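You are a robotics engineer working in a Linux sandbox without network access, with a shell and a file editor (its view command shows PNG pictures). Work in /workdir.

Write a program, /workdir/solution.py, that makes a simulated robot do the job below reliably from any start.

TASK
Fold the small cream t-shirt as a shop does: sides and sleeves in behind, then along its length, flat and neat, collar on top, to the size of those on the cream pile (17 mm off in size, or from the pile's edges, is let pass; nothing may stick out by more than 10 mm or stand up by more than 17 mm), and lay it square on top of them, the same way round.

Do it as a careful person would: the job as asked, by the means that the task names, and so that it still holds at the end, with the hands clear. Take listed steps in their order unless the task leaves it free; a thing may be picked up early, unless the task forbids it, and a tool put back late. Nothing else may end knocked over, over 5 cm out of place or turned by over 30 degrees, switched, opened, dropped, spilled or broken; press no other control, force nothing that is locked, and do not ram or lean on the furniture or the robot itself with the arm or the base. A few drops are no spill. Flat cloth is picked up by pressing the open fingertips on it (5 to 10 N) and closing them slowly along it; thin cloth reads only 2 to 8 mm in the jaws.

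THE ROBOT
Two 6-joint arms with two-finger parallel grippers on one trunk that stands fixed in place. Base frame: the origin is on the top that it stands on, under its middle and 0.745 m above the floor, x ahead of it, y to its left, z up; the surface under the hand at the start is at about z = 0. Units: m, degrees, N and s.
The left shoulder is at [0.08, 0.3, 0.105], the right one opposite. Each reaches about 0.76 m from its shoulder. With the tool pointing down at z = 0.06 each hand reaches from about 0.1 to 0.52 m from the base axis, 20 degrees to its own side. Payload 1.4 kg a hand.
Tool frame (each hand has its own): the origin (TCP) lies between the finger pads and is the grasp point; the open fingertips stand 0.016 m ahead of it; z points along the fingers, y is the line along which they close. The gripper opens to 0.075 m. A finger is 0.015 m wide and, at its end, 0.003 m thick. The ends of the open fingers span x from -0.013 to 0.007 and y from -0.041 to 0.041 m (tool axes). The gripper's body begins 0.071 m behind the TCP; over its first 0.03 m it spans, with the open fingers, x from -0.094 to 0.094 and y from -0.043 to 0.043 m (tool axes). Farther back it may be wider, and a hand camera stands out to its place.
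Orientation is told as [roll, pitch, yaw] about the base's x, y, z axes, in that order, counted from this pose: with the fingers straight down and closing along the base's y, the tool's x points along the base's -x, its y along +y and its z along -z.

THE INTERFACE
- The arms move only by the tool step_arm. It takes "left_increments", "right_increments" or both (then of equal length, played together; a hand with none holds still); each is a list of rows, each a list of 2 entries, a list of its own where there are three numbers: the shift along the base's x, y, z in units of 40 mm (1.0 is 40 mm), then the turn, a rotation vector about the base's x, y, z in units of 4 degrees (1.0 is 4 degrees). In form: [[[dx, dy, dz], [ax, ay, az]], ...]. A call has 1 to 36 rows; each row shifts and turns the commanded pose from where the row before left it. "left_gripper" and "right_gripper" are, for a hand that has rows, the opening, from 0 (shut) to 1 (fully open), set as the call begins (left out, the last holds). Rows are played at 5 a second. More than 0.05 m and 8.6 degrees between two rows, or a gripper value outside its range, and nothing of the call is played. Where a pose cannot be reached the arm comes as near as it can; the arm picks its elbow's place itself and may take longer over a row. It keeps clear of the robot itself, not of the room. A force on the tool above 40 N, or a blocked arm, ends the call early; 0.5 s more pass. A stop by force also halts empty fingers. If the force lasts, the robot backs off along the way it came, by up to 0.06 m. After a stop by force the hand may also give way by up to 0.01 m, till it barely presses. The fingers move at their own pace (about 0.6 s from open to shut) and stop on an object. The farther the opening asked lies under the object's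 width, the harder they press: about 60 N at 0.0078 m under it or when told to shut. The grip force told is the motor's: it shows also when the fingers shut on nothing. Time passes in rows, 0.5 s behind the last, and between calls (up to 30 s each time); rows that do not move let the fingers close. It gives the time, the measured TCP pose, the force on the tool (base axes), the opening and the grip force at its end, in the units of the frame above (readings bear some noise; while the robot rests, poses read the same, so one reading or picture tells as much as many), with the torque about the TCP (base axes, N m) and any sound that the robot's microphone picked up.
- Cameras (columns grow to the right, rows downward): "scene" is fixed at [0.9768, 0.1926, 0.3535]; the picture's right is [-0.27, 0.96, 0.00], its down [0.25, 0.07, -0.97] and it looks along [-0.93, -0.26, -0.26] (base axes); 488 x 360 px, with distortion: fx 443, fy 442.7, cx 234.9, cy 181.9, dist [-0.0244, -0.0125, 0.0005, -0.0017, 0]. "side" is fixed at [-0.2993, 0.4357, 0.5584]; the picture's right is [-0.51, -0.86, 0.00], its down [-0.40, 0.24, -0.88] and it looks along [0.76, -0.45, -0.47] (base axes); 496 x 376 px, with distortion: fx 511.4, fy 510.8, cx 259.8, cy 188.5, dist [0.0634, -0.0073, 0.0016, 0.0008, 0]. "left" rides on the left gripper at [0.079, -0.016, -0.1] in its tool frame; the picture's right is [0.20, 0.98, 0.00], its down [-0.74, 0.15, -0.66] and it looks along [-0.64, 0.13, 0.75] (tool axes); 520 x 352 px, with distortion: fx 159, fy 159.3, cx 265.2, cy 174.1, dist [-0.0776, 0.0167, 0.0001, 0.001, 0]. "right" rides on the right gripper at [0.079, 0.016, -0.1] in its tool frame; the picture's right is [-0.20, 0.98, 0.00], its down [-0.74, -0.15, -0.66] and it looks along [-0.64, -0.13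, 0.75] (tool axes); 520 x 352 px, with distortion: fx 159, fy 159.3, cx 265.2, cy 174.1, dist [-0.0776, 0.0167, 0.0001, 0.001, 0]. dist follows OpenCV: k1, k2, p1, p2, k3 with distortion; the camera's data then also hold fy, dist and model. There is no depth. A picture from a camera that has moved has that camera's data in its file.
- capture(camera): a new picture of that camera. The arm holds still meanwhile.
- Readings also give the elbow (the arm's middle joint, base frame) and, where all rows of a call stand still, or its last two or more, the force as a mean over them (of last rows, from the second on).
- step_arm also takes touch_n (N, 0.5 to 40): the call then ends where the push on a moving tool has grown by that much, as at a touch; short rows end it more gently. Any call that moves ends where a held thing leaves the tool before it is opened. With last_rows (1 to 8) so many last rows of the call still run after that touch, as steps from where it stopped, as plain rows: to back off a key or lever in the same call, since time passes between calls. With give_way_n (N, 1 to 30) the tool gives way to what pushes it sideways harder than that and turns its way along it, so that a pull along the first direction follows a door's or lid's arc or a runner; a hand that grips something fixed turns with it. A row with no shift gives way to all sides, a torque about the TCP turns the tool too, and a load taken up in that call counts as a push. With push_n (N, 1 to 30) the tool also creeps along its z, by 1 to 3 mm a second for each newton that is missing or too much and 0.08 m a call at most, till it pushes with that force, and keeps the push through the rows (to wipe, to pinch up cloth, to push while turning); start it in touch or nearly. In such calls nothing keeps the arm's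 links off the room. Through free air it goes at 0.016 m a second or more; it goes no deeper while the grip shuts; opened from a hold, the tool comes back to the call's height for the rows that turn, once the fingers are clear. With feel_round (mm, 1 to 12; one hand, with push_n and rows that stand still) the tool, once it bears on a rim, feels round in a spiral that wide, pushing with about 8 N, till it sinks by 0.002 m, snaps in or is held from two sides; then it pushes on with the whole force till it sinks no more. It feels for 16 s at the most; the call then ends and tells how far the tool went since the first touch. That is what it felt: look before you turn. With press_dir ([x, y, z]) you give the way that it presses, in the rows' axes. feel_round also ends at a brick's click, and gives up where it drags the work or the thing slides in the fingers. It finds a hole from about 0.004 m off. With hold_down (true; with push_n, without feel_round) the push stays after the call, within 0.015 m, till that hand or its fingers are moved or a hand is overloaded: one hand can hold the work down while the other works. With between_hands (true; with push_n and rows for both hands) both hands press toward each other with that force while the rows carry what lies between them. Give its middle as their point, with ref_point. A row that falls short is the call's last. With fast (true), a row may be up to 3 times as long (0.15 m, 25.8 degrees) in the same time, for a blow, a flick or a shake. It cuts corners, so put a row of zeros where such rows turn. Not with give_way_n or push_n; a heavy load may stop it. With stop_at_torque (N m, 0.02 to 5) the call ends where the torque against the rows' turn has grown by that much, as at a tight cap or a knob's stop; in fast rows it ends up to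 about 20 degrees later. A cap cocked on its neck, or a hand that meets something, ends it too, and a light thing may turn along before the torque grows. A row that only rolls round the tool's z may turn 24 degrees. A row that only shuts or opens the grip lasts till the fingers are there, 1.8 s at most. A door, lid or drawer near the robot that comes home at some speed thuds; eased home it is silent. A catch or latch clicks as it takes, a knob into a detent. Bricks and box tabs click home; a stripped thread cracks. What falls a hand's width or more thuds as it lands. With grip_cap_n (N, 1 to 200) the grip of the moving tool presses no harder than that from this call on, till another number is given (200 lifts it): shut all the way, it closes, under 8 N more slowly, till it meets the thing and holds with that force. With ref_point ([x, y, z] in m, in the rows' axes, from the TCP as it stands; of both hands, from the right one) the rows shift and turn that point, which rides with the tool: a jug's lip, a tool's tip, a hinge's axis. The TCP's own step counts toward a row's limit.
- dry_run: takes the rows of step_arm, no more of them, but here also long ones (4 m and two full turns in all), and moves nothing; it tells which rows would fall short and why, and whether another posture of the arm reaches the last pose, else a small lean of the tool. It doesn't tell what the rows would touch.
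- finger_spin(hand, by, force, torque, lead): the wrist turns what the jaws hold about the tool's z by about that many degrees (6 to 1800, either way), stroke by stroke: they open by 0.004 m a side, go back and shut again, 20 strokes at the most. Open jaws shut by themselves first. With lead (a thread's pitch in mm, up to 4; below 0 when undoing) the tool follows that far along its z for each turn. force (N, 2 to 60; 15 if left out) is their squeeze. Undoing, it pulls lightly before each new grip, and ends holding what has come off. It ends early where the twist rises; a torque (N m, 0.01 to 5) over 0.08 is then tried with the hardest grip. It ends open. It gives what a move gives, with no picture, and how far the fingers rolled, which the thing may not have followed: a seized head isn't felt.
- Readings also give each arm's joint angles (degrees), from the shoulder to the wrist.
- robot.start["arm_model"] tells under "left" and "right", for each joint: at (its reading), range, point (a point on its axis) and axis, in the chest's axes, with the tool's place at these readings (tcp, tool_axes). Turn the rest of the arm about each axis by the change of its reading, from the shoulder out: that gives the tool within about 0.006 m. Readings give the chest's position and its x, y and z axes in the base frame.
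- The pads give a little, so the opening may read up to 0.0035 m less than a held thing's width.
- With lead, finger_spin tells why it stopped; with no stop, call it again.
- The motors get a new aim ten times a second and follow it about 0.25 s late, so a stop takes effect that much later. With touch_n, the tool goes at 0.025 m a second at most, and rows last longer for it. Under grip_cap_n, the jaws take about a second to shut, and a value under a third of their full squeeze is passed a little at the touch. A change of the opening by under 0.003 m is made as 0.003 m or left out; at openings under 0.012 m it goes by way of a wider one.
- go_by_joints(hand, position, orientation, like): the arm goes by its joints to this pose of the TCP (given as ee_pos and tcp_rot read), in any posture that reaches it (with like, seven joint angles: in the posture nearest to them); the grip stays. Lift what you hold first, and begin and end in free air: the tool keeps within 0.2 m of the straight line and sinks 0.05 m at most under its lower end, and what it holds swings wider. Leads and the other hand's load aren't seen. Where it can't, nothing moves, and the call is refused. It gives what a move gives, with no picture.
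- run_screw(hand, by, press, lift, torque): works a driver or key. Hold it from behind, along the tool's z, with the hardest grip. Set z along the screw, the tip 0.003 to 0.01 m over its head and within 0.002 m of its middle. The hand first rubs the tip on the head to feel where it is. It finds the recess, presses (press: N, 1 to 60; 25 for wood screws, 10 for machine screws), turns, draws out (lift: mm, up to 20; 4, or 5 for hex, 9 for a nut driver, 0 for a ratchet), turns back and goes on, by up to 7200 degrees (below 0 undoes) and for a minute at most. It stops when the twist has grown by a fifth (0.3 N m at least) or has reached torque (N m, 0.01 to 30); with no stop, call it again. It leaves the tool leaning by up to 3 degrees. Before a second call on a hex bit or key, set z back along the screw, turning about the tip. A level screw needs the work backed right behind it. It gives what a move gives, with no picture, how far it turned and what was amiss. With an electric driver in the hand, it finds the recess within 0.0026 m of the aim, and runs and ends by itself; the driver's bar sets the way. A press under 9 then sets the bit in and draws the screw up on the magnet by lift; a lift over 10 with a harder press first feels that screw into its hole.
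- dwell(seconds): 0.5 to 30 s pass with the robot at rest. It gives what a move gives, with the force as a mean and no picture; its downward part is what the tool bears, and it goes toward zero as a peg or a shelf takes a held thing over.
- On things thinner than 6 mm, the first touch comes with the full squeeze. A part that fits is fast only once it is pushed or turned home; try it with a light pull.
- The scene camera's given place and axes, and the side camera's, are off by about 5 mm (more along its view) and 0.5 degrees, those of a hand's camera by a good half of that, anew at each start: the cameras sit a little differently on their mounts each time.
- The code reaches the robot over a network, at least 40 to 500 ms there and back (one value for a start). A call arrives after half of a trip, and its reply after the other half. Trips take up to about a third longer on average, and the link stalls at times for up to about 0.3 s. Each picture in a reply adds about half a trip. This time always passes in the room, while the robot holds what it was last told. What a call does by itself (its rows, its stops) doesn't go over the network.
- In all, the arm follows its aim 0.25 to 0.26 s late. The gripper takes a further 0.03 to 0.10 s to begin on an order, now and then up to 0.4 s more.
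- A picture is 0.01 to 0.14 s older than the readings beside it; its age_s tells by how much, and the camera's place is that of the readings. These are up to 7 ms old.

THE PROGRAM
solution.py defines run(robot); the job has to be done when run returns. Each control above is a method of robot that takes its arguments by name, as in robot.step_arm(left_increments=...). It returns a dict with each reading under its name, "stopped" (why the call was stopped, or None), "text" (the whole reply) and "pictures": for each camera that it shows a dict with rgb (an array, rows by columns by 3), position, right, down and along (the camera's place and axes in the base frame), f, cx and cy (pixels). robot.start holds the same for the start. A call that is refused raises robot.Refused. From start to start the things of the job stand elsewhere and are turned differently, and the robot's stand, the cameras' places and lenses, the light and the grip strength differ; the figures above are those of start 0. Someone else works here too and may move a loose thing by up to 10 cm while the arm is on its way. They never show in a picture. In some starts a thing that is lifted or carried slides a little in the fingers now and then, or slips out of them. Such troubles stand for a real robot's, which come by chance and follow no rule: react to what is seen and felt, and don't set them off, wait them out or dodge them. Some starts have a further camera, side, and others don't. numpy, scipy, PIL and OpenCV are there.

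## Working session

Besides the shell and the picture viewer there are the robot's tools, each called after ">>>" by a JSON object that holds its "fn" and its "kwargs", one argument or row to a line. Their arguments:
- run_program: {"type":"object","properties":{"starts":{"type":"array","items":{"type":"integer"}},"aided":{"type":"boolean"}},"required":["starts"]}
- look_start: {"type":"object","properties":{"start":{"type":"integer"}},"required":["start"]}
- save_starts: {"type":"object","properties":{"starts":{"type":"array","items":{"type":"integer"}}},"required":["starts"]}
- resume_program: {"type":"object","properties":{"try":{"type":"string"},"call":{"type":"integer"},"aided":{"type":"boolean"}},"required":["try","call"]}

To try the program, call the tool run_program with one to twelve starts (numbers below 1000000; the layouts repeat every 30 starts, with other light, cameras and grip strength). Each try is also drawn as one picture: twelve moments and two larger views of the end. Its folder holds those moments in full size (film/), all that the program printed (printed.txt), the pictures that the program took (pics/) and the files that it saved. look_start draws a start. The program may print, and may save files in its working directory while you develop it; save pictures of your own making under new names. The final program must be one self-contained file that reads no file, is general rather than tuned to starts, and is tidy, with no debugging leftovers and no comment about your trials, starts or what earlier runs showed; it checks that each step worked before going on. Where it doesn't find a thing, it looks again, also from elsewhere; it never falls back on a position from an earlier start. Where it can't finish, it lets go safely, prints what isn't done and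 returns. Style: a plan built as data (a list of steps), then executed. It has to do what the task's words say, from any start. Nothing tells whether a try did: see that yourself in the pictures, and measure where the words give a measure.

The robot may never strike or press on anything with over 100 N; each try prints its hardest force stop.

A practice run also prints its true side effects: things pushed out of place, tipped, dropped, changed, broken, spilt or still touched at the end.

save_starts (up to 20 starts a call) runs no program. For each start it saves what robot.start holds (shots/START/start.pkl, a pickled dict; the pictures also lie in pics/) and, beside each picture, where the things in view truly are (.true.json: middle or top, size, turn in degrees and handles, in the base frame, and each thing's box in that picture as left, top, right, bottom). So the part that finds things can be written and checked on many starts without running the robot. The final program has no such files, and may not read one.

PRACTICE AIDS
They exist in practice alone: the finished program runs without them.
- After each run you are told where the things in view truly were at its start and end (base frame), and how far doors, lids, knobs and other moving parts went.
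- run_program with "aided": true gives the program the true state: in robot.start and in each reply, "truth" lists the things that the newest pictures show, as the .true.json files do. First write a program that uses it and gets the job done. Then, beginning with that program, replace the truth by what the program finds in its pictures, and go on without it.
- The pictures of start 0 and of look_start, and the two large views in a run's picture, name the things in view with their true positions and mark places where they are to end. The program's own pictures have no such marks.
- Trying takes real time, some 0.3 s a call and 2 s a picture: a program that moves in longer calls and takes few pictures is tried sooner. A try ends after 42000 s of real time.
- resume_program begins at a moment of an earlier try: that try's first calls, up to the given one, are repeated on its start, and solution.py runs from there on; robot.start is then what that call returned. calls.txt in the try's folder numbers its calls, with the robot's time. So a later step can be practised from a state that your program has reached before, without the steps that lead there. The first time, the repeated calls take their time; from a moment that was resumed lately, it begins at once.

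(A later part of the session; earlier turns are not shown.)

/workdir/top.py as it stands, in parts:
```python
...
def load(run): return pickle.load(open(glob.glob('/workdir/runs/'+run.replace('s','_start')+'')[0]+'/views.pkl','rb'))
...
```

```bash
cd /workdir && cat src/p2.py
```

```text
# -------------------------------------------------------------------- vision

class View:
    """A hand camera's picture, with its lens and its place."""

    FINGER_END = [(0.008, -0.001, 0.019), (0.008, 0.005, 0.019), (-0.014, -0.001, 0.019), (0.008, 0.01, -0.02),
                  (-0.03, -0.001, -0.02), (0.008, -0.001, -0.02)]
    FINGER_ROOT = FINGER_END[3:] + [(0.008, 0.03, -0.05), (0.0, 0.035, -0.075), (0.0, 0.0, -0.075), (-0.07, 0.0, -0.07)]
    BODY = [(x, y, z) for x in (0.0, -0.09) for y in (-0.05, 0.05) for z in (-0.056, -0.11)]

    def __init__(self, picture, side, q, tcp, tool, gap):
        self.side, self.q, self.tcp, self.tool, self.gap = side, q, tcp, tool, gap
        self.lens = picture
        self.read_axes = np.column_stack([picture[name] for name in ("right", "down", "along")])
        self.read_place = np.array(picture["position"], float)
        self.axes, self.place = self.read_axes, self.read_place
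        logs = np.log(cv2.GaussianBlur(picture["rgb"].astype(np.float32), (0, 0), 0.8) + 4)
        self.light = logs[..., 1].copy()
        self.warmth = logs[..., 0] - logs[..., 2]
        self.purple = logs[..., 2] - 1.5 * logs[..., 1] + 0.5 * logs[..., 0]
        self.clear = np.ones(self.light.shape, np.float32)
        parts = [np.array(self.BODY)] + [(np.array(part) + [0, gap / 2, 0]) * [1, sign, 1]
                                         for part in (self.FINGER_END, self.FINGER_ROOT) for sign in (1, -1)]
        for part in parts:
            cv2.fillConvexPoly(self.clear, cv2.convexHull(self.project(tcp + part @ tool.T).astype(np.int32)), 0)
        self.clear = cv2.erode(self.clear, np.ones((7, 7)), borderValue=0)
        self.obstacles, self.moves = np.zeros((0, 3)), None

    def project(self, points):
        local = (points - self.place) @ self.axes
        depth = np.maximum(local[..., 2], 1e-3)
        x, y = local[..., 0] / depth, local[..., 1] / depth
        k1, k2, p1, p2, _ = self.lens["dist"]
        r2 = np.minimum(x * x + y * y, 6.0)
        gain = 1 + k1 * r2 + k2 * r2 * r2
        column = self.lens["f"] * (x * gain + 2 * p1 * x * y + p2 * r2 * (1 + 2 * x * x / (x * x + y * y + 1e-9)))
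        row = self.lens["fy"] * (y * gain + 2 * p2 * x * y + p1 * r2 * (1 + 2 * y * y / (x * x + y * y + 1e-9)))
        return np.clip(np.stack([column + self.lens["cx"], row + self.lens["cy"]], -1), -3000, 3000)

    def slopes(self, points):
        """How the pixel of each point moves with the point: (points, 2, 3)."""
        return np.stack([self.project(points + 1e-4 * axis) - self.project(points) for axis in np.eye(3)], -1) / 1e-4

    def sample(self, image, pixels):
        """The image at these pixels; NaN outside the picture and on the hand."""
        at = [pixels[..., 1], pixels[..., 0]]
        clear = map_coordinates(self.clear, at, order=0) > 0
        return np.where(clear, map_coordinates(image, at, order=1), np.nan)

    def hidden(self, points):
        """Which points lie behind the other arm."""
        rays, offsets = unit(points - self.place), self.obstacles - self.place
        ahead = rays @ offsets.T
        aside = np.sqrt(np.maximum((offsets ** 2).sum(-1) - ahead ** 2, 0))
        return ((ahead > 0) & (aside < Arm.RADII[:len(offsets)] + 0.005)).any(-1)

    def from_above(self, image, points):
        """The image laid out on a grid of points."""
        return np.where(self.hidden(points), np.nan, self.sample(image, self.project(points)))

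    def lens_shift(self):
        """How far the camera sits off its given place in tool axes, going by the fingertips; None if unclear."""
        shifts = []
        for sign in (1, -1):
            end = self.tcp + self.tool @ [0.006, sign * (self.gap / 2 + 0.0015), 0.016]
            apex, root = self.project(np.array([end, end + self.tool @ [-0.002, sign * 0.001, -0.022]]))
            way = unit(apex - root)
            along, across = np.meshgrid(np.arange(-16, 9, 0.25), np.arange(-9, 9.1, 0.25), indexing="ij")
            pixels = apex + along[..., None] * way + across[..., None] * np.array([-way[1], way[0]])
            light = np.exp(map_coordinates(self.light, [pixels[..., 1], pixels[..., 0]], order=1))
            dark, bright = np.percentile(light[:16], 10), np.percentile(light[-16:], 10)
            finger = light < (dark + bright) / 2
            if bright < 1.6 * dark or finger[-4:].any():
                return None
            finger &= along > along[finger].max() - 4
            if np.ptp(across[finger]) > 8:
                return None
            miss = pixels[finger].mean(0) + 1.5 * way - apex
            shifts.append(-np.linalg.pinv(self.slopes(end[None])[0]) @ miss)
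        return self.tool.T @ np.mean(shifts, 0)


def trace(corners, step=0.009):
    """Points along a row of corners, each with the normal to the right of the way."""
    points, normals = [], []
    for first, second in zip(corners, corners[1:]):
        count = max(1, round(np.linalg.norm(second - first) / step))
        points += [first + (second - first) * (k + 0.5) / count for k in range(count)]
        normals += [unit(second - first)[::-1] * [1, -1]] * count
    return np.array(points), np.array(normals)


def both_halves(points, normals):
    return np.vstack([points, points * [-1, 1]]), np.vstack([normals, normals * [-1, 1]])


class Thing:
    """Something flat whose values begin with x, y and heading.

    Its own coordinates are (across, along); along runs from the collar toward the hem.
    """

    values = np.zeros(3)

    @property
    def along(self):
        return heading(self.values[2])

    @property
    def across(self):
        return np.cross(UP, self.along)

    def lay(self, flat, height, values=None):
        """Places in the room of points given in the thing's own coordinates."""
        x, y, angle = (self.values if values is None else values)[:3]
        flat, along = np.asarray(flat, float), heading(angle)
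        places = [x, y, 0.0] + flat[..., :1] * np.cross(UP, along) + flat[..., 1:] * along
        return places + np.asarray(height)[..., None] * UP

    def own(self, places):
        offset = places - self.lay([0, 0], 0.0)
        return np.stack([offset @ self.across, offset @ self.along], -1)

    def marks(self, view):
        """Points of the print in own coordinates, and the pixels where the view shows them."""
        return np.zeros((0, 2)), np.zeros((0, 2))


class Shirt(Thing):
    """The shirt. Further values: stretch, shear, bend, loft, and three for each side's folded edge."""

    LENGTH, HALF_BODY, HALF_SPAN = 0.434, 0.1664, 0.256
    PATTERN = np.array([(0, 0.001), (0.03, -0.002), (0.054, -0.012), (0.066, -0.001), (0.135, 0.0275), (0.165, 0.042),
                        (HALF_SPAN, 0.095), (0.202, 0.184), (0.166, 0.17), (HALF_BODY, LENGTH), (0, LENGTH)])
    PRINT = np.array([0.0, 0.15])
    PATCHES = np.array([(0, 0.122), (-0.034, 0.14), (0.034, 0.14), (-0.034, 0.172), (0.034, 0.172), (0, 0.16), (0, 0.22)])
    HEIGHT = 0.003
    SPREAD = np.array([0.04, 0.04, 0.12] + [0.0003] * 4 + [0.008] * 6)
    EDGE = {1: slice(7, 10), -1: slice(10, 13)}

    def __init__(self):
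        self.values = np.zeros(len(self.SPREAD))
        self.folded, self.extent = [], self.LENGTH
        self.print_image = None
        self.retrace()

    def edge(self, side, along, values=None):
        """How far the folded edge on that side lies from the middle line."""
        top, hem, bulge = (self.values if values is None else values)[self.EDGE[side]]
        share = along / self.LENGTH
        return top + (hem - top) * share + 4 * bulge * share * (1 - share)

    def retrace(self):
        flat, normals = both_halves(*trace(self.PATTERN))
        owner = np.zeros(len(flat))
        for side in self.folded:
            keep = side * flat[:, 0] < 0.078
            along = np.arange(0.025, self.LENGTH - 0.01, 0.009)
            flat = np.vstack([flat[keep], np.column_stack([0 * along, along])])
            normals = np.vstack([normals[keep], np.tile([side, 0], (len(along), 1))])
            owner = np.r_[owner[keep], np.full(len(along), side)]
        keep = flat[:, 1] <= self.extent
        self.flat, self.normals, self.owner = flat[keep], normals[keep], owner[keep]
        self.roughness = np.where(self.owner != 0, 0.003, 0.002 if self.folded else 0.0012)

    def warp(self, flat, height, values=None):
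        values = self.values if values is None else values
        stretch, shear, bend = values[3:6]
        across, along = np.moveaxis(np.asarray(flat, float), -1, 0)
        middle = along - self.LENGTH / 2
        bent = [across + bend * middle ** 2, along + stretch * middle + across * (shear - 2 * bend * middle)]
        return self.lay(np.stack(bent, -1), height, values)

    def outline(self, values=None):
        flat = self.flat.copy()
        for side in self.folded:
            flat[self.owner == side, 0] = side * self.edge(side, flat[self.owner == side, 1], values)
        return self.warp(flat, np.where(self.owner != 0, 0.006, self.HEIGHT + 0.001 * len(self.folded)), values)

    def facing(self, view):
        return np.ones(len(self.flat), bool)

    def on_print(self, flat, values=None):
        return self.warp(flat, self.HEIGHT + (self.values if values is None else values)[6], values)

    def print_in(self, view):
        """The chest as the view shows it, one pixel to the millimetre."""
        grid = np.stack(np.meshgrid(np.arange(-80, 81), np.arange(75, 266)), -1) / 1000
        return view.from_above(view.light, self.on_print(grid)).astype(np.float32)

    def marks(self, view):
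        found, half, reach = [], 16, 9
        if self.print_image is not None:
            seen = self.print_in(view)
            for patch in self.PATCHES:
                column, row = np.round(patch * 1000).astype(int) + [80, -75]
                known, window = (image[row - size:row + size + 1, column - size:column + size + 1]
                                 for image, size in ((self.print_image, half), (seen, half + reach)))
                if np.isnan(known).any() or np.isnan(window).mean() > 0.1:
                    continue
                scores = cv2.matchTemplate(np.nan_to_num(window, nan=np.nanmedian(window)), known, cv2.TM_CCOEFF_NORMED)
                weights = np.maximum(scores - scores.max() + 0.04, 0)
                shift = np.array([(weights * index).sum() for index in np.indices(scores.shape)[::-1]]) / weights.sum()
                if scores.max() > 0.72 and np.abs(shift - reach).max() < reach - 1.5:
                    found.append((patch, view.project(self.on_print(patch + (shift - reach) / 1000))))
        return np.array(found).reshape(-1, 2, 2).transpose(1, 0, 2)


class Pile(Thing):
    """The top shirt of the pile. Further values: its height."""

    WIDTH, LENGTH = 0.189, 0.229
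    PATTERN = np.array([(0, -0.102), (0.03, -0.104), (0.054, -0.111), (0.066, -0.103), (0.091, -0.095), (0.092, 0.1),
                        (0.08, 0.112), (0, 0.112)])
    PRINT = np.array([0.0, 0.048])
    HEIGHT = 0.029
    SPREAD = np.array([0.04, 0.04, 0.12, 0.002])

    def __init__(self):
        self.values = np.zeros(len(self.SPREAD))
        self.flat, self.normals = both_halves(*trace(self.PATTERN))
        self.roughness = np.full(len(self.flat), 0.003)

    @property
    def top(self):
        return self.HEIGHT + self.values[3] + 0.013

    def outline(self, values=None):
        return self.lay(self.flat, self.HEIGHT + (self.values if values is None else values)[3], values)

    def facing(self, view):
        """The edges behind which the camera sees the table and not the shirt below."""
        return ((self.flat - self.own(view.place)) * self.normals).sum(-1) > 0.3 * (view.place[2] - self.HEIGHT)

    def distance(self, places):
        beyond = np.abs(self.own(places)) - [self.WIDTH / 2, self.LENGTH / 2]
        beyond = np.concatenate([beyond, places[..., 2:] - self.top], -1)
        return np.linalg.norm(np.maximum(beyond, 0), axis=-1) + np.minimum(beyond.max(-1), 0)


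def search(thing, views, avoid=None):
    """The x, y and heading at which the thing's outline and print best match the views, and the score."""
    cell = 0.005
    grid = np.stack(np.meshgrid(np.arange(-0.1, 0.9, cell), np.arange(-0.7, 0.7, cell), indexing="ij"), -1)
    places = np.concatenate([grid, np.full(grid.shape[:2] + (1,), thing.HEIGHT)], -1)
    layers = []
    for view in views:
        warmth, purple = (view.from_above(image, places) for image in (view.warmth, view.purple))
        slope = np.stack(np.gradient(cv2.GaussianBlur(warmth, (5, 5), 1.0)), -1)
        slope /= np.maximum(np.linalg.norm(slope, axis=-1, keepdims=True), 0.06)
        spot = np.clip((purple - np.nanpercentile(purple, 70)) / 0.15 - 0.5, 0, 1)
        layers.append(np.nan_to_num(np.dstack([slope, spot])))
    evidence = cv2.GaussianBlur(np.sum(layers, 0), (0, 0), 1.5) * 3
    evidence[..., :2] /= np.maximum(np.linalg.norm(evidence[..., :2], axis=-1, keepdims=True), 1)
    evidence[..., 2] = cv2.blur(np.minimum(evidence[..., 2], 1), (15, 15))
    if avoid is not None:
        evidence[np.linalg.norm(places - avoid, axis=-1) < 0.1, 2] = -1
    spectra = np.fft.rfft2(evidence, axes=(0, 1))
    flat = thing.own(thing.outline())
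    best, middle = (-np.inf, None), (grid[..., 0] > 0.05) & (np.abs(grid[..., 1]) < 0.55)
    for angle in np.radians(np.arange(0, 360, 4)):
        pose = (0.0, 0.0, angle)
        cells = np.round(thing.lay(np.vstack([flat, thing.PRINT]), 0.0, pose)[:, :2] / cell).astype(int)
        stencil = np.zeros(evidence.shape)
        stencil[cells[:-1, 0], cells[:-1, 1], :2] = thing.lay(thing.normals, 0.0, pose)[:, :2] / len(flat)
        stencil[cells[-1, 0], cells[-1, 1], 2] = 0.6
        scores = np.fft.irfft2((spectra * np.fft.rfft2(stencil, axes=(0, 1)).conj()).sum(-1), evidence.shape[:2])
        scores *= middle
        if scores.max() > best[0]:
            best = (scores.max(), np.r_[grid[np.unravel_index(scores.argmax(), scores.shape)], angle])
    return best[1], best[0]


class World:
    """Kalman estimate of the flaws in the arms' readings and of where the shirt and the pile are."""

    TWIST_SPREADS = [(0.018, 0.013)] + [(0.002, 0.002)] * 5 + [(0.005, 0.004)]
    ANGLE_SPREADS = np.radians([0.7, 1.7, 1.5, 2.7, 1.3, 2.0, 0.0])
    PASSING = np.radians(0.2)
    SHAKE = np.array([0.002] * 3 + [0.0006] * 3)

    def __init__(self, arms):
        self.arms = dict(zip(SIDES, arms))
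        self.shirt, self.pile = Shirt(), Pile()
        blocks = [self.flaw_covariance(arm) for arm in arms]
        blocks += [np.diag(spread ** 2) for spread in (Shirt.SPREAD, Pile.SPREAD, self.SHAKE)]
        ends = np.cumsum([len(block) for block in blocks])
        names = (*SIDES, self.shirt, self.pile, "shake")
        self.slots = {name: np.arange(end - len(block), end) for name, end, block in zip(names, ends, blocks)}
        self.mean, self.cov = np.zeros(ends[-1]), block_diag(*blocks)
        self.last_q = {side: self.arms[side].rest for side in SIDES}
        self.random = np.random.default_rng(0)

    def flaw_covariance(self, arm):
        blocks = []
        for axis, angle, (tilt, shift) in zip([*arm.axes, UP], self.ANGLE_SPREADS, self.TWIST_SPREADS):
            blocks += [tilt ** 2 * np.eye(3) + angle ** 2 * np.outer(axis, axis), shift ** 2 * np.eye(3)]
        return block_diag(*blocks, self.PASSING ** 2 * np.eye(6))

    def adopt(self, mean):
        self.mean = mean
        for thing in (self.shirt, self.pile):
            thing.values = mean[self.slots[thing]]

    def forget(self, slots, values, spread):
        """Set these values anew, unrelated to all else."""
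        self.cov[slots, :] = self.cov[:, slots] = 0
        self.cov[slots, slots] = np.square(spread)
        self.mean[slots] = values
        self.adopt(self.mean)

    def true_arm(self, side, nudge=0.0):
        return self.arms[side].flawed(self.mean[self.slots[side]] + nudge)

    def correction(self, side, q):
        """The turn and shift that take the hand from where it is read to where it truly is."""
        read, true = self.arms[side].chain(q), self.true_arm(side).chain(q)
        rot = true[1] @ read[1].T
        return rot, true[0] - rot @ read[0]

    def camera_moves(self, view):
        """How the view's camera turns and shifts with the state: (6, state)."""
        tcp, tool = self.true_arm(view.side).chain(view.q)[:2]
        slots, moves = self.slots[view.side], np.zeros((6, len(self.mean)))
        for slot, nudge in zip(slots, 1e-5 * np.eye(len(slots))):
            moved, turned = self.true_arm(view.side, nudge).chain(view.q)[:2]
            swing = turn_between(tool, turned)
            moves[:, slot] = np.r_[swing, moved - tcp + np.cross(swing, view.place - tcp)] / 1e-5
        moves[:, self.slots["shake"]] = np.eye(6)
        return moves

    def drift(self, side, q):
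        """Let the passing errors fade by how far the arm has moved."""
        kept = 0.97 * np.exp(-np.linalg.norm(q - self.last_q[side]) / 0.8)
        slots = self.slots[side][-6:]
        self.mean[slots] *= kept
        self.cov[slots, :] *= kept
        self.cov[:, slots] *= kept
        self.cov[slots, slots] += (1 - kept ** 2) * self.PASSING ** 2
        self.last_q[side] = q

    def settle(self, view):
        """Put the view's camera where the estimate has it."""
        rot, shift = self.correction(view.side, view.q)
        shake = self.mean[self.slots["shake"]]
        view.axes = turn(shake[:3]) @ rot @ view.read_axes
        view.place = rot @ view.read_place + shift + shake[3:]

    def sensitivity(self, view, thing, locate):
        """The pixels of the points locate(values), their slopes, and how they move with the state."""
        points = locate(thing.values)
        moves = np.zeros(points.shape + (len(self.mean),))
        for slot, nudge in zip(self.slots[thing], 1e-5 * np.eye(len(thing.values))):
            moves[..., slot] = (locate(thing.values + nudge) - points) / 1e-5
        moves -= np.cross(np.eye(3), points[:, None] - view.place).transpose(0, 2, 1) @ view.moves[:3] + view.moves[3:]
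        slopes = view.slopes(points)
        return view.project(points), slopes, slopes @ moves

    def edges(self, view, thing, offsets):
        """For the outline points in view: the step in colour at offsets across the edge, and how the edge moves."""
        pixels, slopes, moves = self.sensitivity(view, thing, thing.outline)
        outward = thing.normals[:, :1] * thing.across + thing.normals[:, 1:] * thing.along
        tangent = np.einsum("nij,nj->ni", slopes, np.cross(UP, outward))
        normal = unit(tangent[:, ::-1] * [1, -1] + 1e-9)
        scale = np.einsum("ni,nij,nj->n", normal, slopes, outward)
        normal *= np.sign(scale)[:, None]
        outer, inner = (view.sample(view.warmth, pixels[:, None] + (offsets[:, None] + side) * normal[:, None])
                        for side in (1.5, -1.5))
        steps = outer - inner
        seen = ~np.isnan(steps[:, np.abs(offsets) <= 2]).any(1) & thing.facing(view) & ~view.hidden(thing.outline())
        seen &= np.abs(scale) > 120
        noise = 1.6 * np.hypot(0.45, np.abs(scale) * thing.roughness)
        return np.nan_to_num(steps[seen]), np.einsum("ni,nij->nj", normal, moves)[seen], noise[seen], seen

    def rough_fit(self, view, things):
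        """Move the estimate to the best of many drawn guesses, narrowing the draw round by round."""
        offsets = np.arange(-40.0, 41.0)
        parts = [self.edges(view, thing, offsets) for thing in things]
        steps, moves = (np.vstack([part[i] for part in parts]) for i in (0, 1))
        if len(steps) < 10:
            return
        root = np.linalg.cholesky(self.cov + 1e-12 * np.eye(len(self.cov)))
        basis = np.linalg.svd(moves @ root, full_matrices=False)[2][:9].T
        moves, centre, spread = moves @ root @ basis, np.zeros(9), 1.3 * np.eye(9)
        for blur in (4.0, 3.0, 2.0, 1.5, 1.0):
            response = cv2.GaussianBlur(np.clip(steps, 0, 0.3), (0, 1), blur) * blur
            draws = centre + self.random.standard_normal((2500, 9)) @ spread.T
            where = np.clip(np.round(draws @ moves.T).astype(int) + 40, 0, 80)
            scores = response[np.arange(len(steps)), where].sum(1) - 0.05 * (draws ** 2).sum(1)
            elite = draws[np.argsort(scores)[-60:]]
            centre, spread = elite[-20:].mean(0), np.linalg.cholesky(1.5 * np.cov(elite.T) + 1e-6 * np.eye(9))
        self.adopt(self.mean + root @ basis @ centre)

    def observe(self, view, things):
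        """Fit the view to the things. Returns, for each, the share of its outline in view that was matched."""
        self.drift(view.side, view.q)
        self.forget(self.slots["shake"], 0.0, self.SHAKE)
        prior, information = self.mean.copy(), np.linalg.inv(self.cov + 1e-12 * np.eye(len(self.cov)))
        self.settle(view)
        view.moves = self.camera_moves(view)
        self.rough_fit(view, things)
        for reach in (7, 5, 4, 4):
            self.settle(view)
            offsets = np.arange(-reach, reach + 0.1, 0.25)
            rows, misses, shares = [], [], []
            for thing in things:
                steps, moves, noise, _ = self.edges(view, thing, offsets)
                peaks = steps.max(1, initial=0)
                weights = np.maximum(steps - 0.65 * peaks[:, None], 0) + 1e-9
                miss, found = weights @ offsets / weights.sum(1) / noise, peaks > 0.1
                rows.append((moves / noise[:, None])[found])
                misses.append(miss[found])
                shares.append((found & (np.abs(miss) < 1.3)).sum() / len(miss) if len(miss) >= 12 else np.nan)
                flat, shown = thing.marks(view)
                if len(flat):
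                    pixels, slopes, moves = self.sensitivity(view, thing, lambda values: thing.on_print(flat, values))
                    noise = np.hypot(0.4, 0.001 * np.linalg.norm(slopes, axis=-1))
                    rows.append((moves / noise[..., None]).reshape(-1, len(prior)))
                    misses.append(((shown - pixels) / noise).ravel())
            rows, misses, step = np.vstack(rows), np.concatenate(misses), np.zeros(len(prior))
            for _ in range(4):
                weighted = rows.T / (1 + (misses - rows @ step) ** 2)
                step = np.linalg.solve(information + weighted @ rows, weighted @ misses + information @ (prior - self.mean))
            self.adopt(self.mean + step)
        self.settle(view)
        if any(share < 0.5 for share in shares):
            self.adopt(prior)
        else:
            self.cov = np.linalg.inv(information + weighted @ rows)
        return shares
```

```bash
cd /workdir && cat src/dev.py src/exp3.py steps.py res.py crop.py top.py; ls runs | tail -20
```

```text
# ================= development only
import os, pickle, time, traceback
np.set_printoptions(precision=1, suppress=True, linewidth=220)
START = int(os.getcwd().split('start')[-1].split('_')[0]) if 'start' in os.getcwd() else -1
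_f = open('log.txt', 'w'); _t0 = time.time(); _J = []; _n = [0]; _views = []; _calls = []; _truth = []
def log(*a): print(*a, file=_f, flush=True)
def _wrap(cls, name, before=None, after=None):
    orig = getattr(cls, name)
    def f(self, *a, **k):
        if before: before(self, *a, **k)
        r = orig(self, *a, **k)
        if after: after(self, r, *a, **k)
        return r
    setattr(cls, name, f); return f
def _snap(tag, cams=('scene', 'side')):
    rig = _J[0].rig
    for c in cams:
        try: r = rig.robot.capture(camera=c)
        except Exception: continue
        _n[0] += 1; cv2.imwrite('s%03d_%s_%s.jpg' % (_n[0], tag, c), r['pictures'][c]['rgb'][:, :, ::-1], [1, 93])
        if 'truth' in r: _truth.append((_n[0], tag, r['truth']))
def _before(rig, rows, **k): _calls.append(dict(q0=rig.q.copy(), pose0=list(rig.poses), trail=rig.trailing.copy(), rows=rows, k=k))
def _play(rig, ok, rows, **k):
    r = rig.reply; j = _J[0]; _calls[-1].update(q1=rig.q.copy(), pose1=list(rig.poses), ok=ok, text=r['text'])
    why = '' if ok else 'CUT %s ' % r['stopped'] + ' / '.join(l for l in r['text'].split('\n') if 'reach' in l or 'stop' in l or 'sound' in l)
    log('t%.0f w%.0f n%d' % (r['t'], time.time() - _t0, len(next(iter(rows.values())))), *('%s=%s' % (a[:4], b) for a, b in k.items() if a != 'press_dir'), 'tips', *(j.tips() * 1e3), 'gap', rig.gaps * 1e3, 'Fz', *[r[s + '_contact_force'][2] for s in SIDES], why)
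_wrap(Rig, 'play', before=_before, after=_play)
def _follow(rig, ok, path, **k):
    j = _J[0]; want = np.array([(lambda c: c[0] + c[1] @ FINGERTIP)(a.chain(q)) for a, q in zip(j.planner.true_arms, path[-1])])
    log('      miss', *((j.tips() - want) * 1e3), 'dq', np.degrees(np.abs(rig.q - path[-1]).max(1)))
    _calls[-1]['path'] = np.array(path)
    if rig.gaps.max() < 0.015 and _step_now[0] > 2: _snap('held')
_wrap(Rig, 'follow', after=_follow)
def _overlay(W, v, things, z=2):
    im = v.lens['rgb']; im = np.clip(im * (235 / np.percentile(im, 97)), 0, 255).astype(np.uint8)[:, :, ::-1]; im = cv2.resize(im, None, fx=z, fy=z, interpolation=cv2.INTER_CUBIC)
    for t in things:
        seen = W.edges(v, t, np.arange(-2, 2.1))[3]
        for p, s in zip(v.project(t.outline()), seen): cv2.circle(im, tuple(np.round((p + .5) * z - .5).astype(int).tolist()), 2, (0, 200, 0) if s else (0, 0, 255), -1)
        for p in t.marks(v)[1]: cv2.circle(im, tuple(np.round((p + .5) * z - .5).astype(int).tolist()), 3, (255, 255, 0), 1)
    return im
def _obs(W, shares, v, things, **k):
    _n[0] += 1; cv2.imwrite('s%03d_fit_%s.jpg' % (_n[0], v.side), _overlay(W, v, things), [1, 85])
    rot, sh = W.correction(v.side, v.q); tip = rot @ (v.tcp + v.tool @ FINGERTIP) + sh; s = W.shirt.values
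    log('   fit%d' % _n[0], v.side[0], np.array(shares) * 100, 'tip own', W.shirt.own(tip) * 1e3, 'z%.1f' % (tip[2] * 1e3), 'marks', len(W.shirt.marks(v)[0]), 'shirt', s[:3] * [1e3, 1e3, 57.3], s[3:] * 1e3 if W.shirt.folded else '', 'pile', W.pile.values * [1e3, 1e3, 57.3, 1e3])
    _views.append(dict(n=_n[0], pic=v.lens, side=v.side, q=v.q, tcp=v.tcp, tool=v.tool, gap=v.gap, place=v.place, axes=v.axes, read_place=v.read_place, obstacles=v.obstacles, shirt=s.copy(), folded=list(W.shirt.folded), pile=W.pile.values.copy()))
_wrap(World, 'observe', after=_obs)
_wrap(Job, '__init__', after=lambda j, r, robot: _J.append(j))
def _top(j, r, goals):
    for v in r:
        j.world.settle(v); _views.append(dict(n=-_n[0], step=_step_now[0], pic=v.lens, side=v.side, q=v.q, tcp=v.tcp, tool=v.tool, gap=v.gap, place=v.place, axes=v.axes, read_place=v.read_place, obstacles=v.obstacles, shirt=j.shirt.values.copy(), folded=list(j.shirt.folded), pile=j.pile.values.copy()))
_wrap(Job, 'look_from', after=_top); _step_now = [0]; _count = [0]
class _Robot:
    def __init__(s, robot, start): s.robot, s.start, s.Refused = robot, start, robot.Refused
    def __getattr__(s, name):
        def f(**k): _count[0] += 1; return getattr(s.robot, name)(**k)
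        return f
def _plain(x):
    if isinstance(x, Spot): return ('Spot', [_plain(y) for y in x])
    if isinstance(x, dict): return {k: _plain(v) for k, v in x.items()}
    if isinstance(x, (list, tuple)): return [_plain(y) for y in x]
    return x
def _unplain(x):
    if isinstance(x, tuple): return Spot(*x[1])
    if isinstance(x, dict): return {k: _unplain(v) for k, v in x.items()}
    if isinstance(x, list): return [_unplain(y) for y in x]
    return x
def _save(j, i):
    W, g = j.world, j.rig
    pickle.dump(dict(start=dict(g.robot.start), mean=W.mean, cov=W.cov, last_q=W.last_q, folded=j.shirt.folded, extent=j.shirt.extent, apart=j.planner.apart, print_image=j.shirt.print_image, trailing=g.trailing, lens=g.lens_shifts, reply={k: v for k, v in g.reply.items() if k != 'pictures'}, count=_count[0], held=_plain(getattr(j, 'held', None))), open('job%d.pkl' % i, 'wb'))
def _load(j, S):
    W, g = j.world, j.rig
    W.adopt(S['mean']); W.cov, W.last_q, j.shirt.folded, j.shirt.print_image, g.trailing, g.lens_shifts = (S[k] for k in ('cov', 'last_q', 'folded', 'print_image', 'trailing', 'lens'))
    j.shirt.extent = S.get('extent', Shirt.LENGTH); j.planner.apart = S.get('apart', 0); j.shirt.retrace(); g.read(S['reply']); j.planner.true_arms = [W.true_arm(s) for s in SIDES]; j.keep_clear_of_pile(); j.held = _unplain(S['held']); _count[0] = S['count']
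def _step(i, name, fn):
    def f(job, **k):
        if i < _first[0]: return
        if i > 1: _save(job, i)
        _step_now[0] = i; log('==', i, name, 'call', _count[0]); r = fn(job, **k)
        if fn.__name__ == 'inspect': _snap('end')
        elif fn.__name__.startswith('fold_'): _snap('fold')
        elif fn.__name__ == 'take_up': _snap('grip', ('left', 'right'))
        return r
    return f
PLAN[:] = [(n, _step(i, n, f), a) for i, (n, f, a) in enumerate(PLAN)]
_run = run; _first = [0]; RESUME = None
def run(robot):
    global START
    start = robot.start
    if RESUME:
        S = pickle.load(open('/workdir/runs/%s/job%d.pkl' % RESUME[:2], 'rb')); start = S['start']; _first[0] = RESUME[-1]; START = 'R'
        _wrap(Job, '__init__', after=lambda j, r, robot: _load(j, S))
    for k, v in VARY.get(START, {}).items(): setattr(globals()[k.split('.')[0]], k.split('.')[1], v)
    log('start', START, RESUME, VARY.get(START))
    for t in start.get('truth', []):
        if 'shirt' in t['name']: log('   truth', {k: v for k, v in t.items() if k in ('centre', 'yaw', 'neck', 'own_corners')})
    try: _run(_Robot(robot, start))
    except Exception: log(traceback.format_exc()); print(traceback.format_exc()[-400:])
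    pickle.dump(dict(cams={c: {k: np.array(v) for k, v in p.items() if k != 'rgb'} for c, p in start['pictures'].items()}, views=_views, calls=_calls, truth=_truth, start={k: v for k, v in start.items() if k != 'pictures'}), open('views.pkl', 'wb'))

# ---- experiment: single-stage half fold with a snapshot at each waypoint
def _half(j):
    fold, shirt = HalfFold(j.shirt), j.shirt
    j.planner.apart = fold.APART
    spots, postures = j.pinch(fold, j.planner.best(whole_way(fold), fold.TWIST)[0])
    rest = fold.waypoints(spots), postures
    for n in X['legs']: rest = j.carry(fold, *rest, n, speed=0.08, settle=1)
    outward = spots["left"].outward; j.let_go(outward); slots = j.world.slots[shirt]
    j.world.forget(slots[:3], shirt.values[:3] + [*(fold.WAY[-1][0] * outward[:2]), 0], [0.015, 0.015, 0.04])
    shirt.extent = fold.LINE - 0.03; shirt.retrace(); j.look_over_shirt(); _snap('fold')
PLAN[3:5] = [('half', _step(3, 'half', _half), {})]
# the shirt at each snapshot from the first length step on: in the frame of its neck and sides (flat), or the pile's (end)
import pickle,sys,numpy as np
np.set_printoptions(precision=0,suppress=True,linewidth=220)
for d in sys.argv[1:]:
    D=pickle.load(open(d+'/views.pkl','rb')); last=None; print(d)
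    for n,tag,t in D['truth']:
        X=[x for x in t if 'neck' in x]
        if not X or (last and last[0]==n-1 and last[1]==tag and not last[2]): last=(n,tag,True) if X else last; continue
        last=(n,tag,False); x=X[0]; O=np.array(x['own_corners']); C=np.array(x['corners']); N=np.array(x['neck']); f=lambda a,b:np.linalg.norm(a-b)*1e3
        o=np.argsort(np.linalg.norm(C-N,axis=1)); s='%3d %-5s hem%3.0f slv%3.0f top%3.0f'%(n,tag,f(O[0],O[1]),f(O[2],O[3]),x['top_z']*1e3)
        if tag!='held':
            al=(C[o[2:]].mean(0)-N)*[1,1,0]; al/=np.linalg.norm(al); M=np.array([np.cross([0,0,1],al),al,[0,0,1]]); g=lambda p:np.round((p-N*[1,1,0])@M.T*1e3).astype(int)
            s+=' W%.0f/%.0f own %s corn %s'%(f(C[o[0]],C[o[1]]),f(C[o[2]],C[o[3]]),' '.join(map(str,g(O))),' '.join(map(str,g(C[o]))))
        print(s)
import pickle,sys,glob,numpy as np
np.set_printoptions(precision=0,suppress=True,linewidth=220)
for d in sys.argv[1:]:
    D=pickle.load(open(d+'/views.pkl','rb'))
    T=[t for t in D['truth'] if t[1]=='end']
    th={(x['name'],x['centre'][2]):x for t in T for x in t[2]}
    if not T: print(d,'no end'); continue
    sh=[x for x in th.values() if 'neck' in x][0]; pl=max([x for x in th.values() if 'folded' in x['name']]+[x for x in D['start']['truth'] if 'folded' in x['name']],key=lambda x:x['centre'][2])
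    a=np.radians(pl['yaw']+270); al=np.array([np.cos(a),np.sin(a),0]); ac=np.cross([0,0,1],al); M=np.array([ac,al,[0,0,1]]); c=np.array(pl['centre'])*[1,1,0]; f=lambda p:(np.array(p)-c)@M.T*1e3
    print(d[5:],'c',f(sh['centre']),'top',sh['top_z'],'neck',f(sh['neck']),'corn',*f(sh['corners']),'own',*f(sh['own_corners']))
# crop.py out cols size run:tag:index ...  -> crops around the shirt (truth centre) from the fixed cameras
import sys,glob,pickle,json,cv2,numpy as np
out,cols,size=sys.argv[1],int(sys.argv[2]),int(sys.argv[3]); ims=[]
for spec in sys.argv[4:]:
    run,tag,idx=spec.split(':')[:3]; d='runs/'+run.replace('s','_start'); D=pickle.load(open(d+'/views.pkl','rb'))
    for cam in (spec.split(':')[3:] or ('scene','side')):
        fs=sorted(glob.glob(f'{d}/s*_{tag}_{cam}.jpg'))
        if not fs: continue
        f=fs[int(idx)]; n=int(f.split('/')[-1][1:4]); im=cv2.imread(f)
        T=[x for m,_,t in D['truth'] if abs(m-n)<=1 for x in t if 'neck' in x]; c=np.array(T[0]['centre']); p=D['cams'][cam]
        l=(c-p['position'])@np.array([p['right'],p['down'],p['along']]).T; u=l[:2]/l[2]*p['f']+[p['cx'],p['cy']]; h=(0.17 if tag in('held','end','gone') else .26)*p['f']/l[2]
        s=size/(2*h); im=cv2.warpAffine(im,np.array([[s,0,size/2-s*u[0]],[0,s,size/2-s*u[1]]]),(size,size),flags=cv2.INTER_CUBIC)
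        im=np.clip((im/np.percentile(im,99))**.85*250,0,255).astype(np.uint8); cv2.putText(im,f'{run} {n} {tag}',(4,16),0,.5,(0,255,255),1); ims.append(im)
while len(ims)%cols: ims.append(0*ims[0])
cv2.imwrite(out,np.vstack([np.hstack(ims[i:i+cols]) for i in range(0,len(ims),cols)]),[1,88])
# top.py out cols size run ... -> the end, seen from above by the near hand, in the estimated pile frame; also the strip before the last fold with run:strip
import sys,pickle,glob,cv2,numpy as np
exec(''.join(open('/workdir/src/%s.py'%n).read() for n in ('p1','p2')),globals())
def load(run): return pickle.load(open(glob.glob('/workdir/runs/'+run.replace('s','_start')+'')[0]+'/views.pkl','rb'))
def mk(d):
    v=View(d['pic'],d['side'],d['q'],d['tcp'],d['tool'],d['gap']); v.place,v.axes,v.obstacles=d['place'],d['axes'],d['obstacles']; return v
if __name__=='__main__':
  out,cols,size=sys.argv[1],int(sys.argv[2]),int(sys.argv[3]); ims=[]
  for run in sys.argv[4:]:
    D=load(run.split(':')[0]); V=[d for d in D['views'] if 'step' in d]; V=V[-2:]; P=Pile(); P.values=V[-1]['pile']
    d=min(V,key=lambda d:np.linalg.norm(d['place'][:2]-P.values[:2])); v=mk(d); h=.16
    g=np.stack(np.meshgrid(np.linspace(h,-h,size),np.linspace(-h,h,size)),-1)*[-1,1]; px=v.project(P.lay(g*[-1,1],.052)).astype(np.float32)
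    im=cv2.remap(d['pic']['rgb'][:,:,::-1].copy(),px[...,0],px[...,1],cv2.INTER_CUBIC); im=np.clip(im*(240/np.percentile(im,98)),0,255).astype(np.uint8)
    f=lambda p:tuple(np.round((np.array(p)*[-1,1]+h)/(2*h)*size).astype(int).tolist())
    cv2.rectangle(im,f((-.0945,-.1145)),f((.0945,.1145)),(0,200,0),1); cv2.rectangle(im,f((-.1115,-.1315)),f((.1115,.1315)),(0,0,255),1); cv2.putText(im,run,(4,16),0,.5,(255,255,0),1); ims.append(im)
  while len(ims)%cols: ims.append(0*ims[0])
  cv2.imwrite(out,np.vstack([np.hstack(ims[i:i+cols]) for i in range(0,len(ims),cols)]),[1,88])
013_start12
013_start31
013_start39
013_start42
013_start61
013_start69
013_start72
013_start9
013_start91
013_start99
014_start1
014_start12
014_start18
014_start6
015_start6
016_start6
017_start6
018_start6
019_start6
020_start6
```

```bash
cd /workdir && export OMP_NUM_THREADS=1 OPENBLAS_NUM_THREADS=1; timeout 200 python res.py runs/013_* runs/014_* 2>&1 | cut -c1-230; timeout 100 python - <<'E'
import json,glob,numpy as np
for s in range(30):
    T={}
    for f in glob.glob(f'/workdir/shots/{s}/**/*.true.json',recursive=True):
        d=json.load(open(f)); d=d if isinstance(d,list) else d.get('things',d)
        for x in d: T[(x['name'],round(x['centre'][2],2))]=x
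    sh=[x for x in T.values() if 'neck' in x][0]; pl=max([x for x in T.values() if 'folded' in x['name']],key=lambda x:x['centre'][2])
    print(s,'neck',np.round(sh['neck'][:2],2),'c',np.round(sh['centre'][:2],2),'pile',np.round(pl['centre'][:2],2),'along',round((pl['yaw']+270)%360),end=' | ' if s%2==0 else '\n')
print(sh)
E
```

```text
013_start1 c [ 2. -7. 52.] top 0.076 neck [ -43. -120.   30.] corn [-122.  -98.   27.] [-74. 104.  55.] [ 63. 104.  63.] [ 111. -111.   33.] own [ -1. -81.  50.] [111. -47.  39.] [  53. -122.   33.] [ 11. -79.  46.]
013_start102 c [-10.   2.  53.] top 0.077 neck [  -1. -123.   37.] corn [ 106. -110.   53.] [-130.  -80.   22.] [-84.  99.  57.] [ 87. 103.  64.] own [-100.  -55.    6.] [ 43. -52.  61.] [-15. -79.  43.] [-94. -91.  34.]
013_start12 c [-5. -6. 49.] top 0.072 neck [ -51. -118.   44.] corn [ 124. -107.   29.] [-144.  -74.   26.] [-85. 112.  63.] [95. 79. 50.] own [-76. -78.  53.] [102. -79.  20.] [  88. -107.   20.] [-45. -79.  48.]
013_start31 c [-57. -52.  48.] top 0.092 neck [ -62. -119.   24.] corn [   8. -185.   10.] [-171.  -77.    8.] [-72.  93.  54.] [ 61. -39.  45.] own [ -96. -100.   37.] [ 61. -39.  45.] [  53. -169.    2.] [ -65. -108.   55.]
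013_start39 c [-38. -63.  44.] top 0.087 neck [ -83. -130.    1.] corn [  89. -197.    1.] [-174.  -81.    8.] [-82.  87.  58.] [  90. -127.   55.] own [-109. -100.   16.] [  76. -111.   13.] [  89. -197.    1.] [ -70. -102.   47.
013_start42 c [-69. -38.  45.] top 0.084 neck [ -69. -101.    9.] corn [-108. -169.   15.] [-162.  -38.   14.] [-48. 100.  79.] [  25. -182.    3.] own [-131.  -51.    7.] [ 16. -43.  43.] [  13. -184.    2.] [-95. -91.  32.]
013_start61 c [ -4. -18.  51.] top 0.079 neck [ -34. -126.   28.] corn [-133.  -85.   17.] [-79.  98.  53.] [93. 80. 50.] [ 106. -123.   29.] own [-50. -92.  52.] [  49. -103.   46.] [  16. -116.   33.] [-20. -86.  48.]
013_start69 c [ -0. -35.  53.] top 0.073 neck [  -9. -135.   26.] corn [ 116. -135.   49.] [-107. -130.   39.] [-83.  70.  54.] [75. 71. 55.] own [ -50. -123.   45.] [  47. -117.   46.] [   2. -126.   36.] [ 17. -82.  46.]
013_start72 c [-25.   5.  54.] top 0.097 neck [ -29. -116.   45.] corn [100. -98.  50.] [ -68. -119.   41.] [-96.  98.  59.] [ 84. 105.  48.] own [-122.  -59.    3.] [-30. -40.  47.] [ -2. -89.  43.] [-77. -89.  45.]
013_start9 c [-1. -8. 51.] top 0.073 neck [ -11. -122.   33.] corn [ 118. -107.   47.] [-123.  -98.   32.] [-83. 101.  51.] [82. 98. 56.] own [-41. -89.  52.] [105. -80.  40.] [  9. -94.  43.] [-20. -82.  48.]
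013_start91 c [-16. -18.  51.] top 0.072 neck [ -36. -122.   29.] corn [-132.  -93.   31.] [-82.  98.  59.] [87. 79. 53.] [  79. -136.   49.] own [-105. -101.   43.] [ 41. -98.  46.] [-45. -94.  50.] [-73. -97.  51.]
013_start99 c [-11.  -2.  54.] top 0.079 neck [ -25. -119.   38.] corn [ 104. -109.   42.] [-120.  -92.   35.] [-85. 101.  59.] [ 71. 106.  53.] own [-94. -83.  45.] [ 61. -66.  46.] [-21. -91.  43.] [-46. -84.  48.]
014_start1 c [-7. -1. 53.] top 0.077 neck [ -45. -104.   43.] corn [-133.  -64.   31.] [-78. 112.  65.] [95. 83. 56.] [  92. -116.   45.] own [-105.  -78.   43.] [ 64. -95.  46.] [-23. -95.  43.] [-22. -57.  48.]
014_start12 c [-19.  15.  51.] top 0.089 neck [ -17. -104.   43.] corn [ 92. -92.  46.] [-125.  -72.   19.] [-97. 114.  61.] [ 84. 110.  49.] own [-96. -63.  39.] [ 15. -72.  46.] [-21. -69.  51.] [-45. -61.  47.]
014_start18 c [-13.  13.  55.] top 0.076 neck [ -25. -103.   43.] corn [105. -91.  52.] [-132.  -80.   47.] [-98. 117.  64.] [ 71. 114.  57.] own [-58. -57.  47.] [ 56. -32.  43.] [-18. -73.  43.] [ -5. -47.  46.]
014_start6 c [-4.  5. 54.] top 0.075 neck [ -20. -110.   43.] corn [115. -92.  43.] [-125.  -84.   39.] [-81. 112.  54.] [ 80. 105.  56.] own [-69. -73.  46.] [ 75. -66.  43.] [ -4. -95.  43.] [ 10. -63.  45.]
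0 neck [0.14 0.16] c [0.34 0.16] pile [ 0.5  -0.28] along 355 | 1 neck [ 0.63 -0.21] c [ 0.43 -0.18] pile [0.36 0.25] along 164
2 neck [0.1  0.07] c [0.3  0.08] pile [ 0.34 -0.31] along 339 | 3 neck [ 0.63 -0.15] c [ 0.42 -0.16] pile [0.29 0.33] along 196
4 neck [ 0.58 -0.16] c [ 0.38 -0.13] pile [0.35 0.26] along 187 | 5 neck [ 0.63 -0.15] c [ 0.43 -0.13] pile [0.28 0.28] along 158
6 neck [ 0.64 -0.16] c [ 0.44 -0.14] pile [0.25 0.23] along 189 | 7 neck [ 0.58 -0.09] c [ 0.38 -0.12] pile [0.36 0.3 ] along 171
8 neck [ 0.56 -0.1 ] c [ 0.35 -0.1 ] pile [0.3  0.35] along 176 | 9 neck [ 0.6  -0.17] c [ 0.4  -0.15] pile [0.3  0.27] along 187
10 neck [ 0.6  -0.11] c [ 0.4  -0.11] pile [0.38 0.35] along 187 | 11 neck [ 0.57 -0.08] c [ 0.36 -0.09] pile [0.4  0.33] along 200
12 neck [0.12 0.06] c [0.32 0.06] pile [ 0.38 -0.37] along 8 | 13 neck [ 0.6  -0.12] c [ 0.4  -0.14] pile [0.28 0.3 ] along 183
14 neck [ 0.62 -0.13] c [ 0.41 -0.13] pile [0.28 0.24] along 177 | 15 neck [0.09 0.06] c [0.3  0.06] pile [ 0.4  -0.36] along 354
16 neck [ 0.63 -0.12] c [ 0.43 -0.12] pile [0.28 0.22] along 176 | 17 neck [ 0.57 -0.15] c [ 0.36 -0.16] pile [0.3  0.28] along 212
18 neck [ 0.58 -0.05] c [ 0.37 -0.07] pile [0.28 0.35] along 180 | 19 neck [ 0.56 -0.09] c [ 0.36 -0.13] pile [0.27 0.28] along 167
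20 neck [0.12 0.11] c [0.32 0.12] pile [ 0.47 -0.21] along 344 | 21 neck [ 0.59 -0.06] c [ 0.39 -0.09] pile [0.28 0.32] along 194
22 neck [ 0.61 -0.16] c [ 0.4  -0.16] pile [0.4  0.28] along 161 | 23 neck [ 0.59 -0.14] c [ 0.39 -0.12] pile [0.27 0.33] along 188
24 neck [ 0.62 -0.09] c [ 0.41 -0.09] pile [0.29 0.33] along 180 | 25 neck [ 0.61 -0.16] c [ 0.41 -0.14] pile [0.29 0.26] along 193
26 neck [ 0.6  -0.06] c [ 0.4  -0.06] pile [0.29 0.31] along 185 | 27 neck [ 0.59 -0.18] c [ 0.39 -0.18] pile [0.28 0.26] along 195
28 neck [ 0.58 -0.04] c [ 0.38 -0.08] pile [0.36 0.35] along 213 | 29 neck [0.12 0.1 ] c [0.32 0.12] pile [ 0.47 -0.24] along 336
{'name': 'small cream t-shirt', 'centre': [0.317, 0.123, 0.002], 'corners': [[0.18, 0.364, 0.003], [0.226, -0.138, 0.003], [0.563, -0.021, 0.002], [0.532, 0.31, 0.002]], 'top_z': 0.008, 'own_corners': [[0.563, -0.021, 0.002], [0.532, 0.31, 0.002], [0.18, 0.364, 0.003], [0.226, -0.138, 0.003]], 'lies_open': 1.0, 'neck': [0.115, 0.105, 0.002], 'box': [-29, -26, 334, 190]}
```

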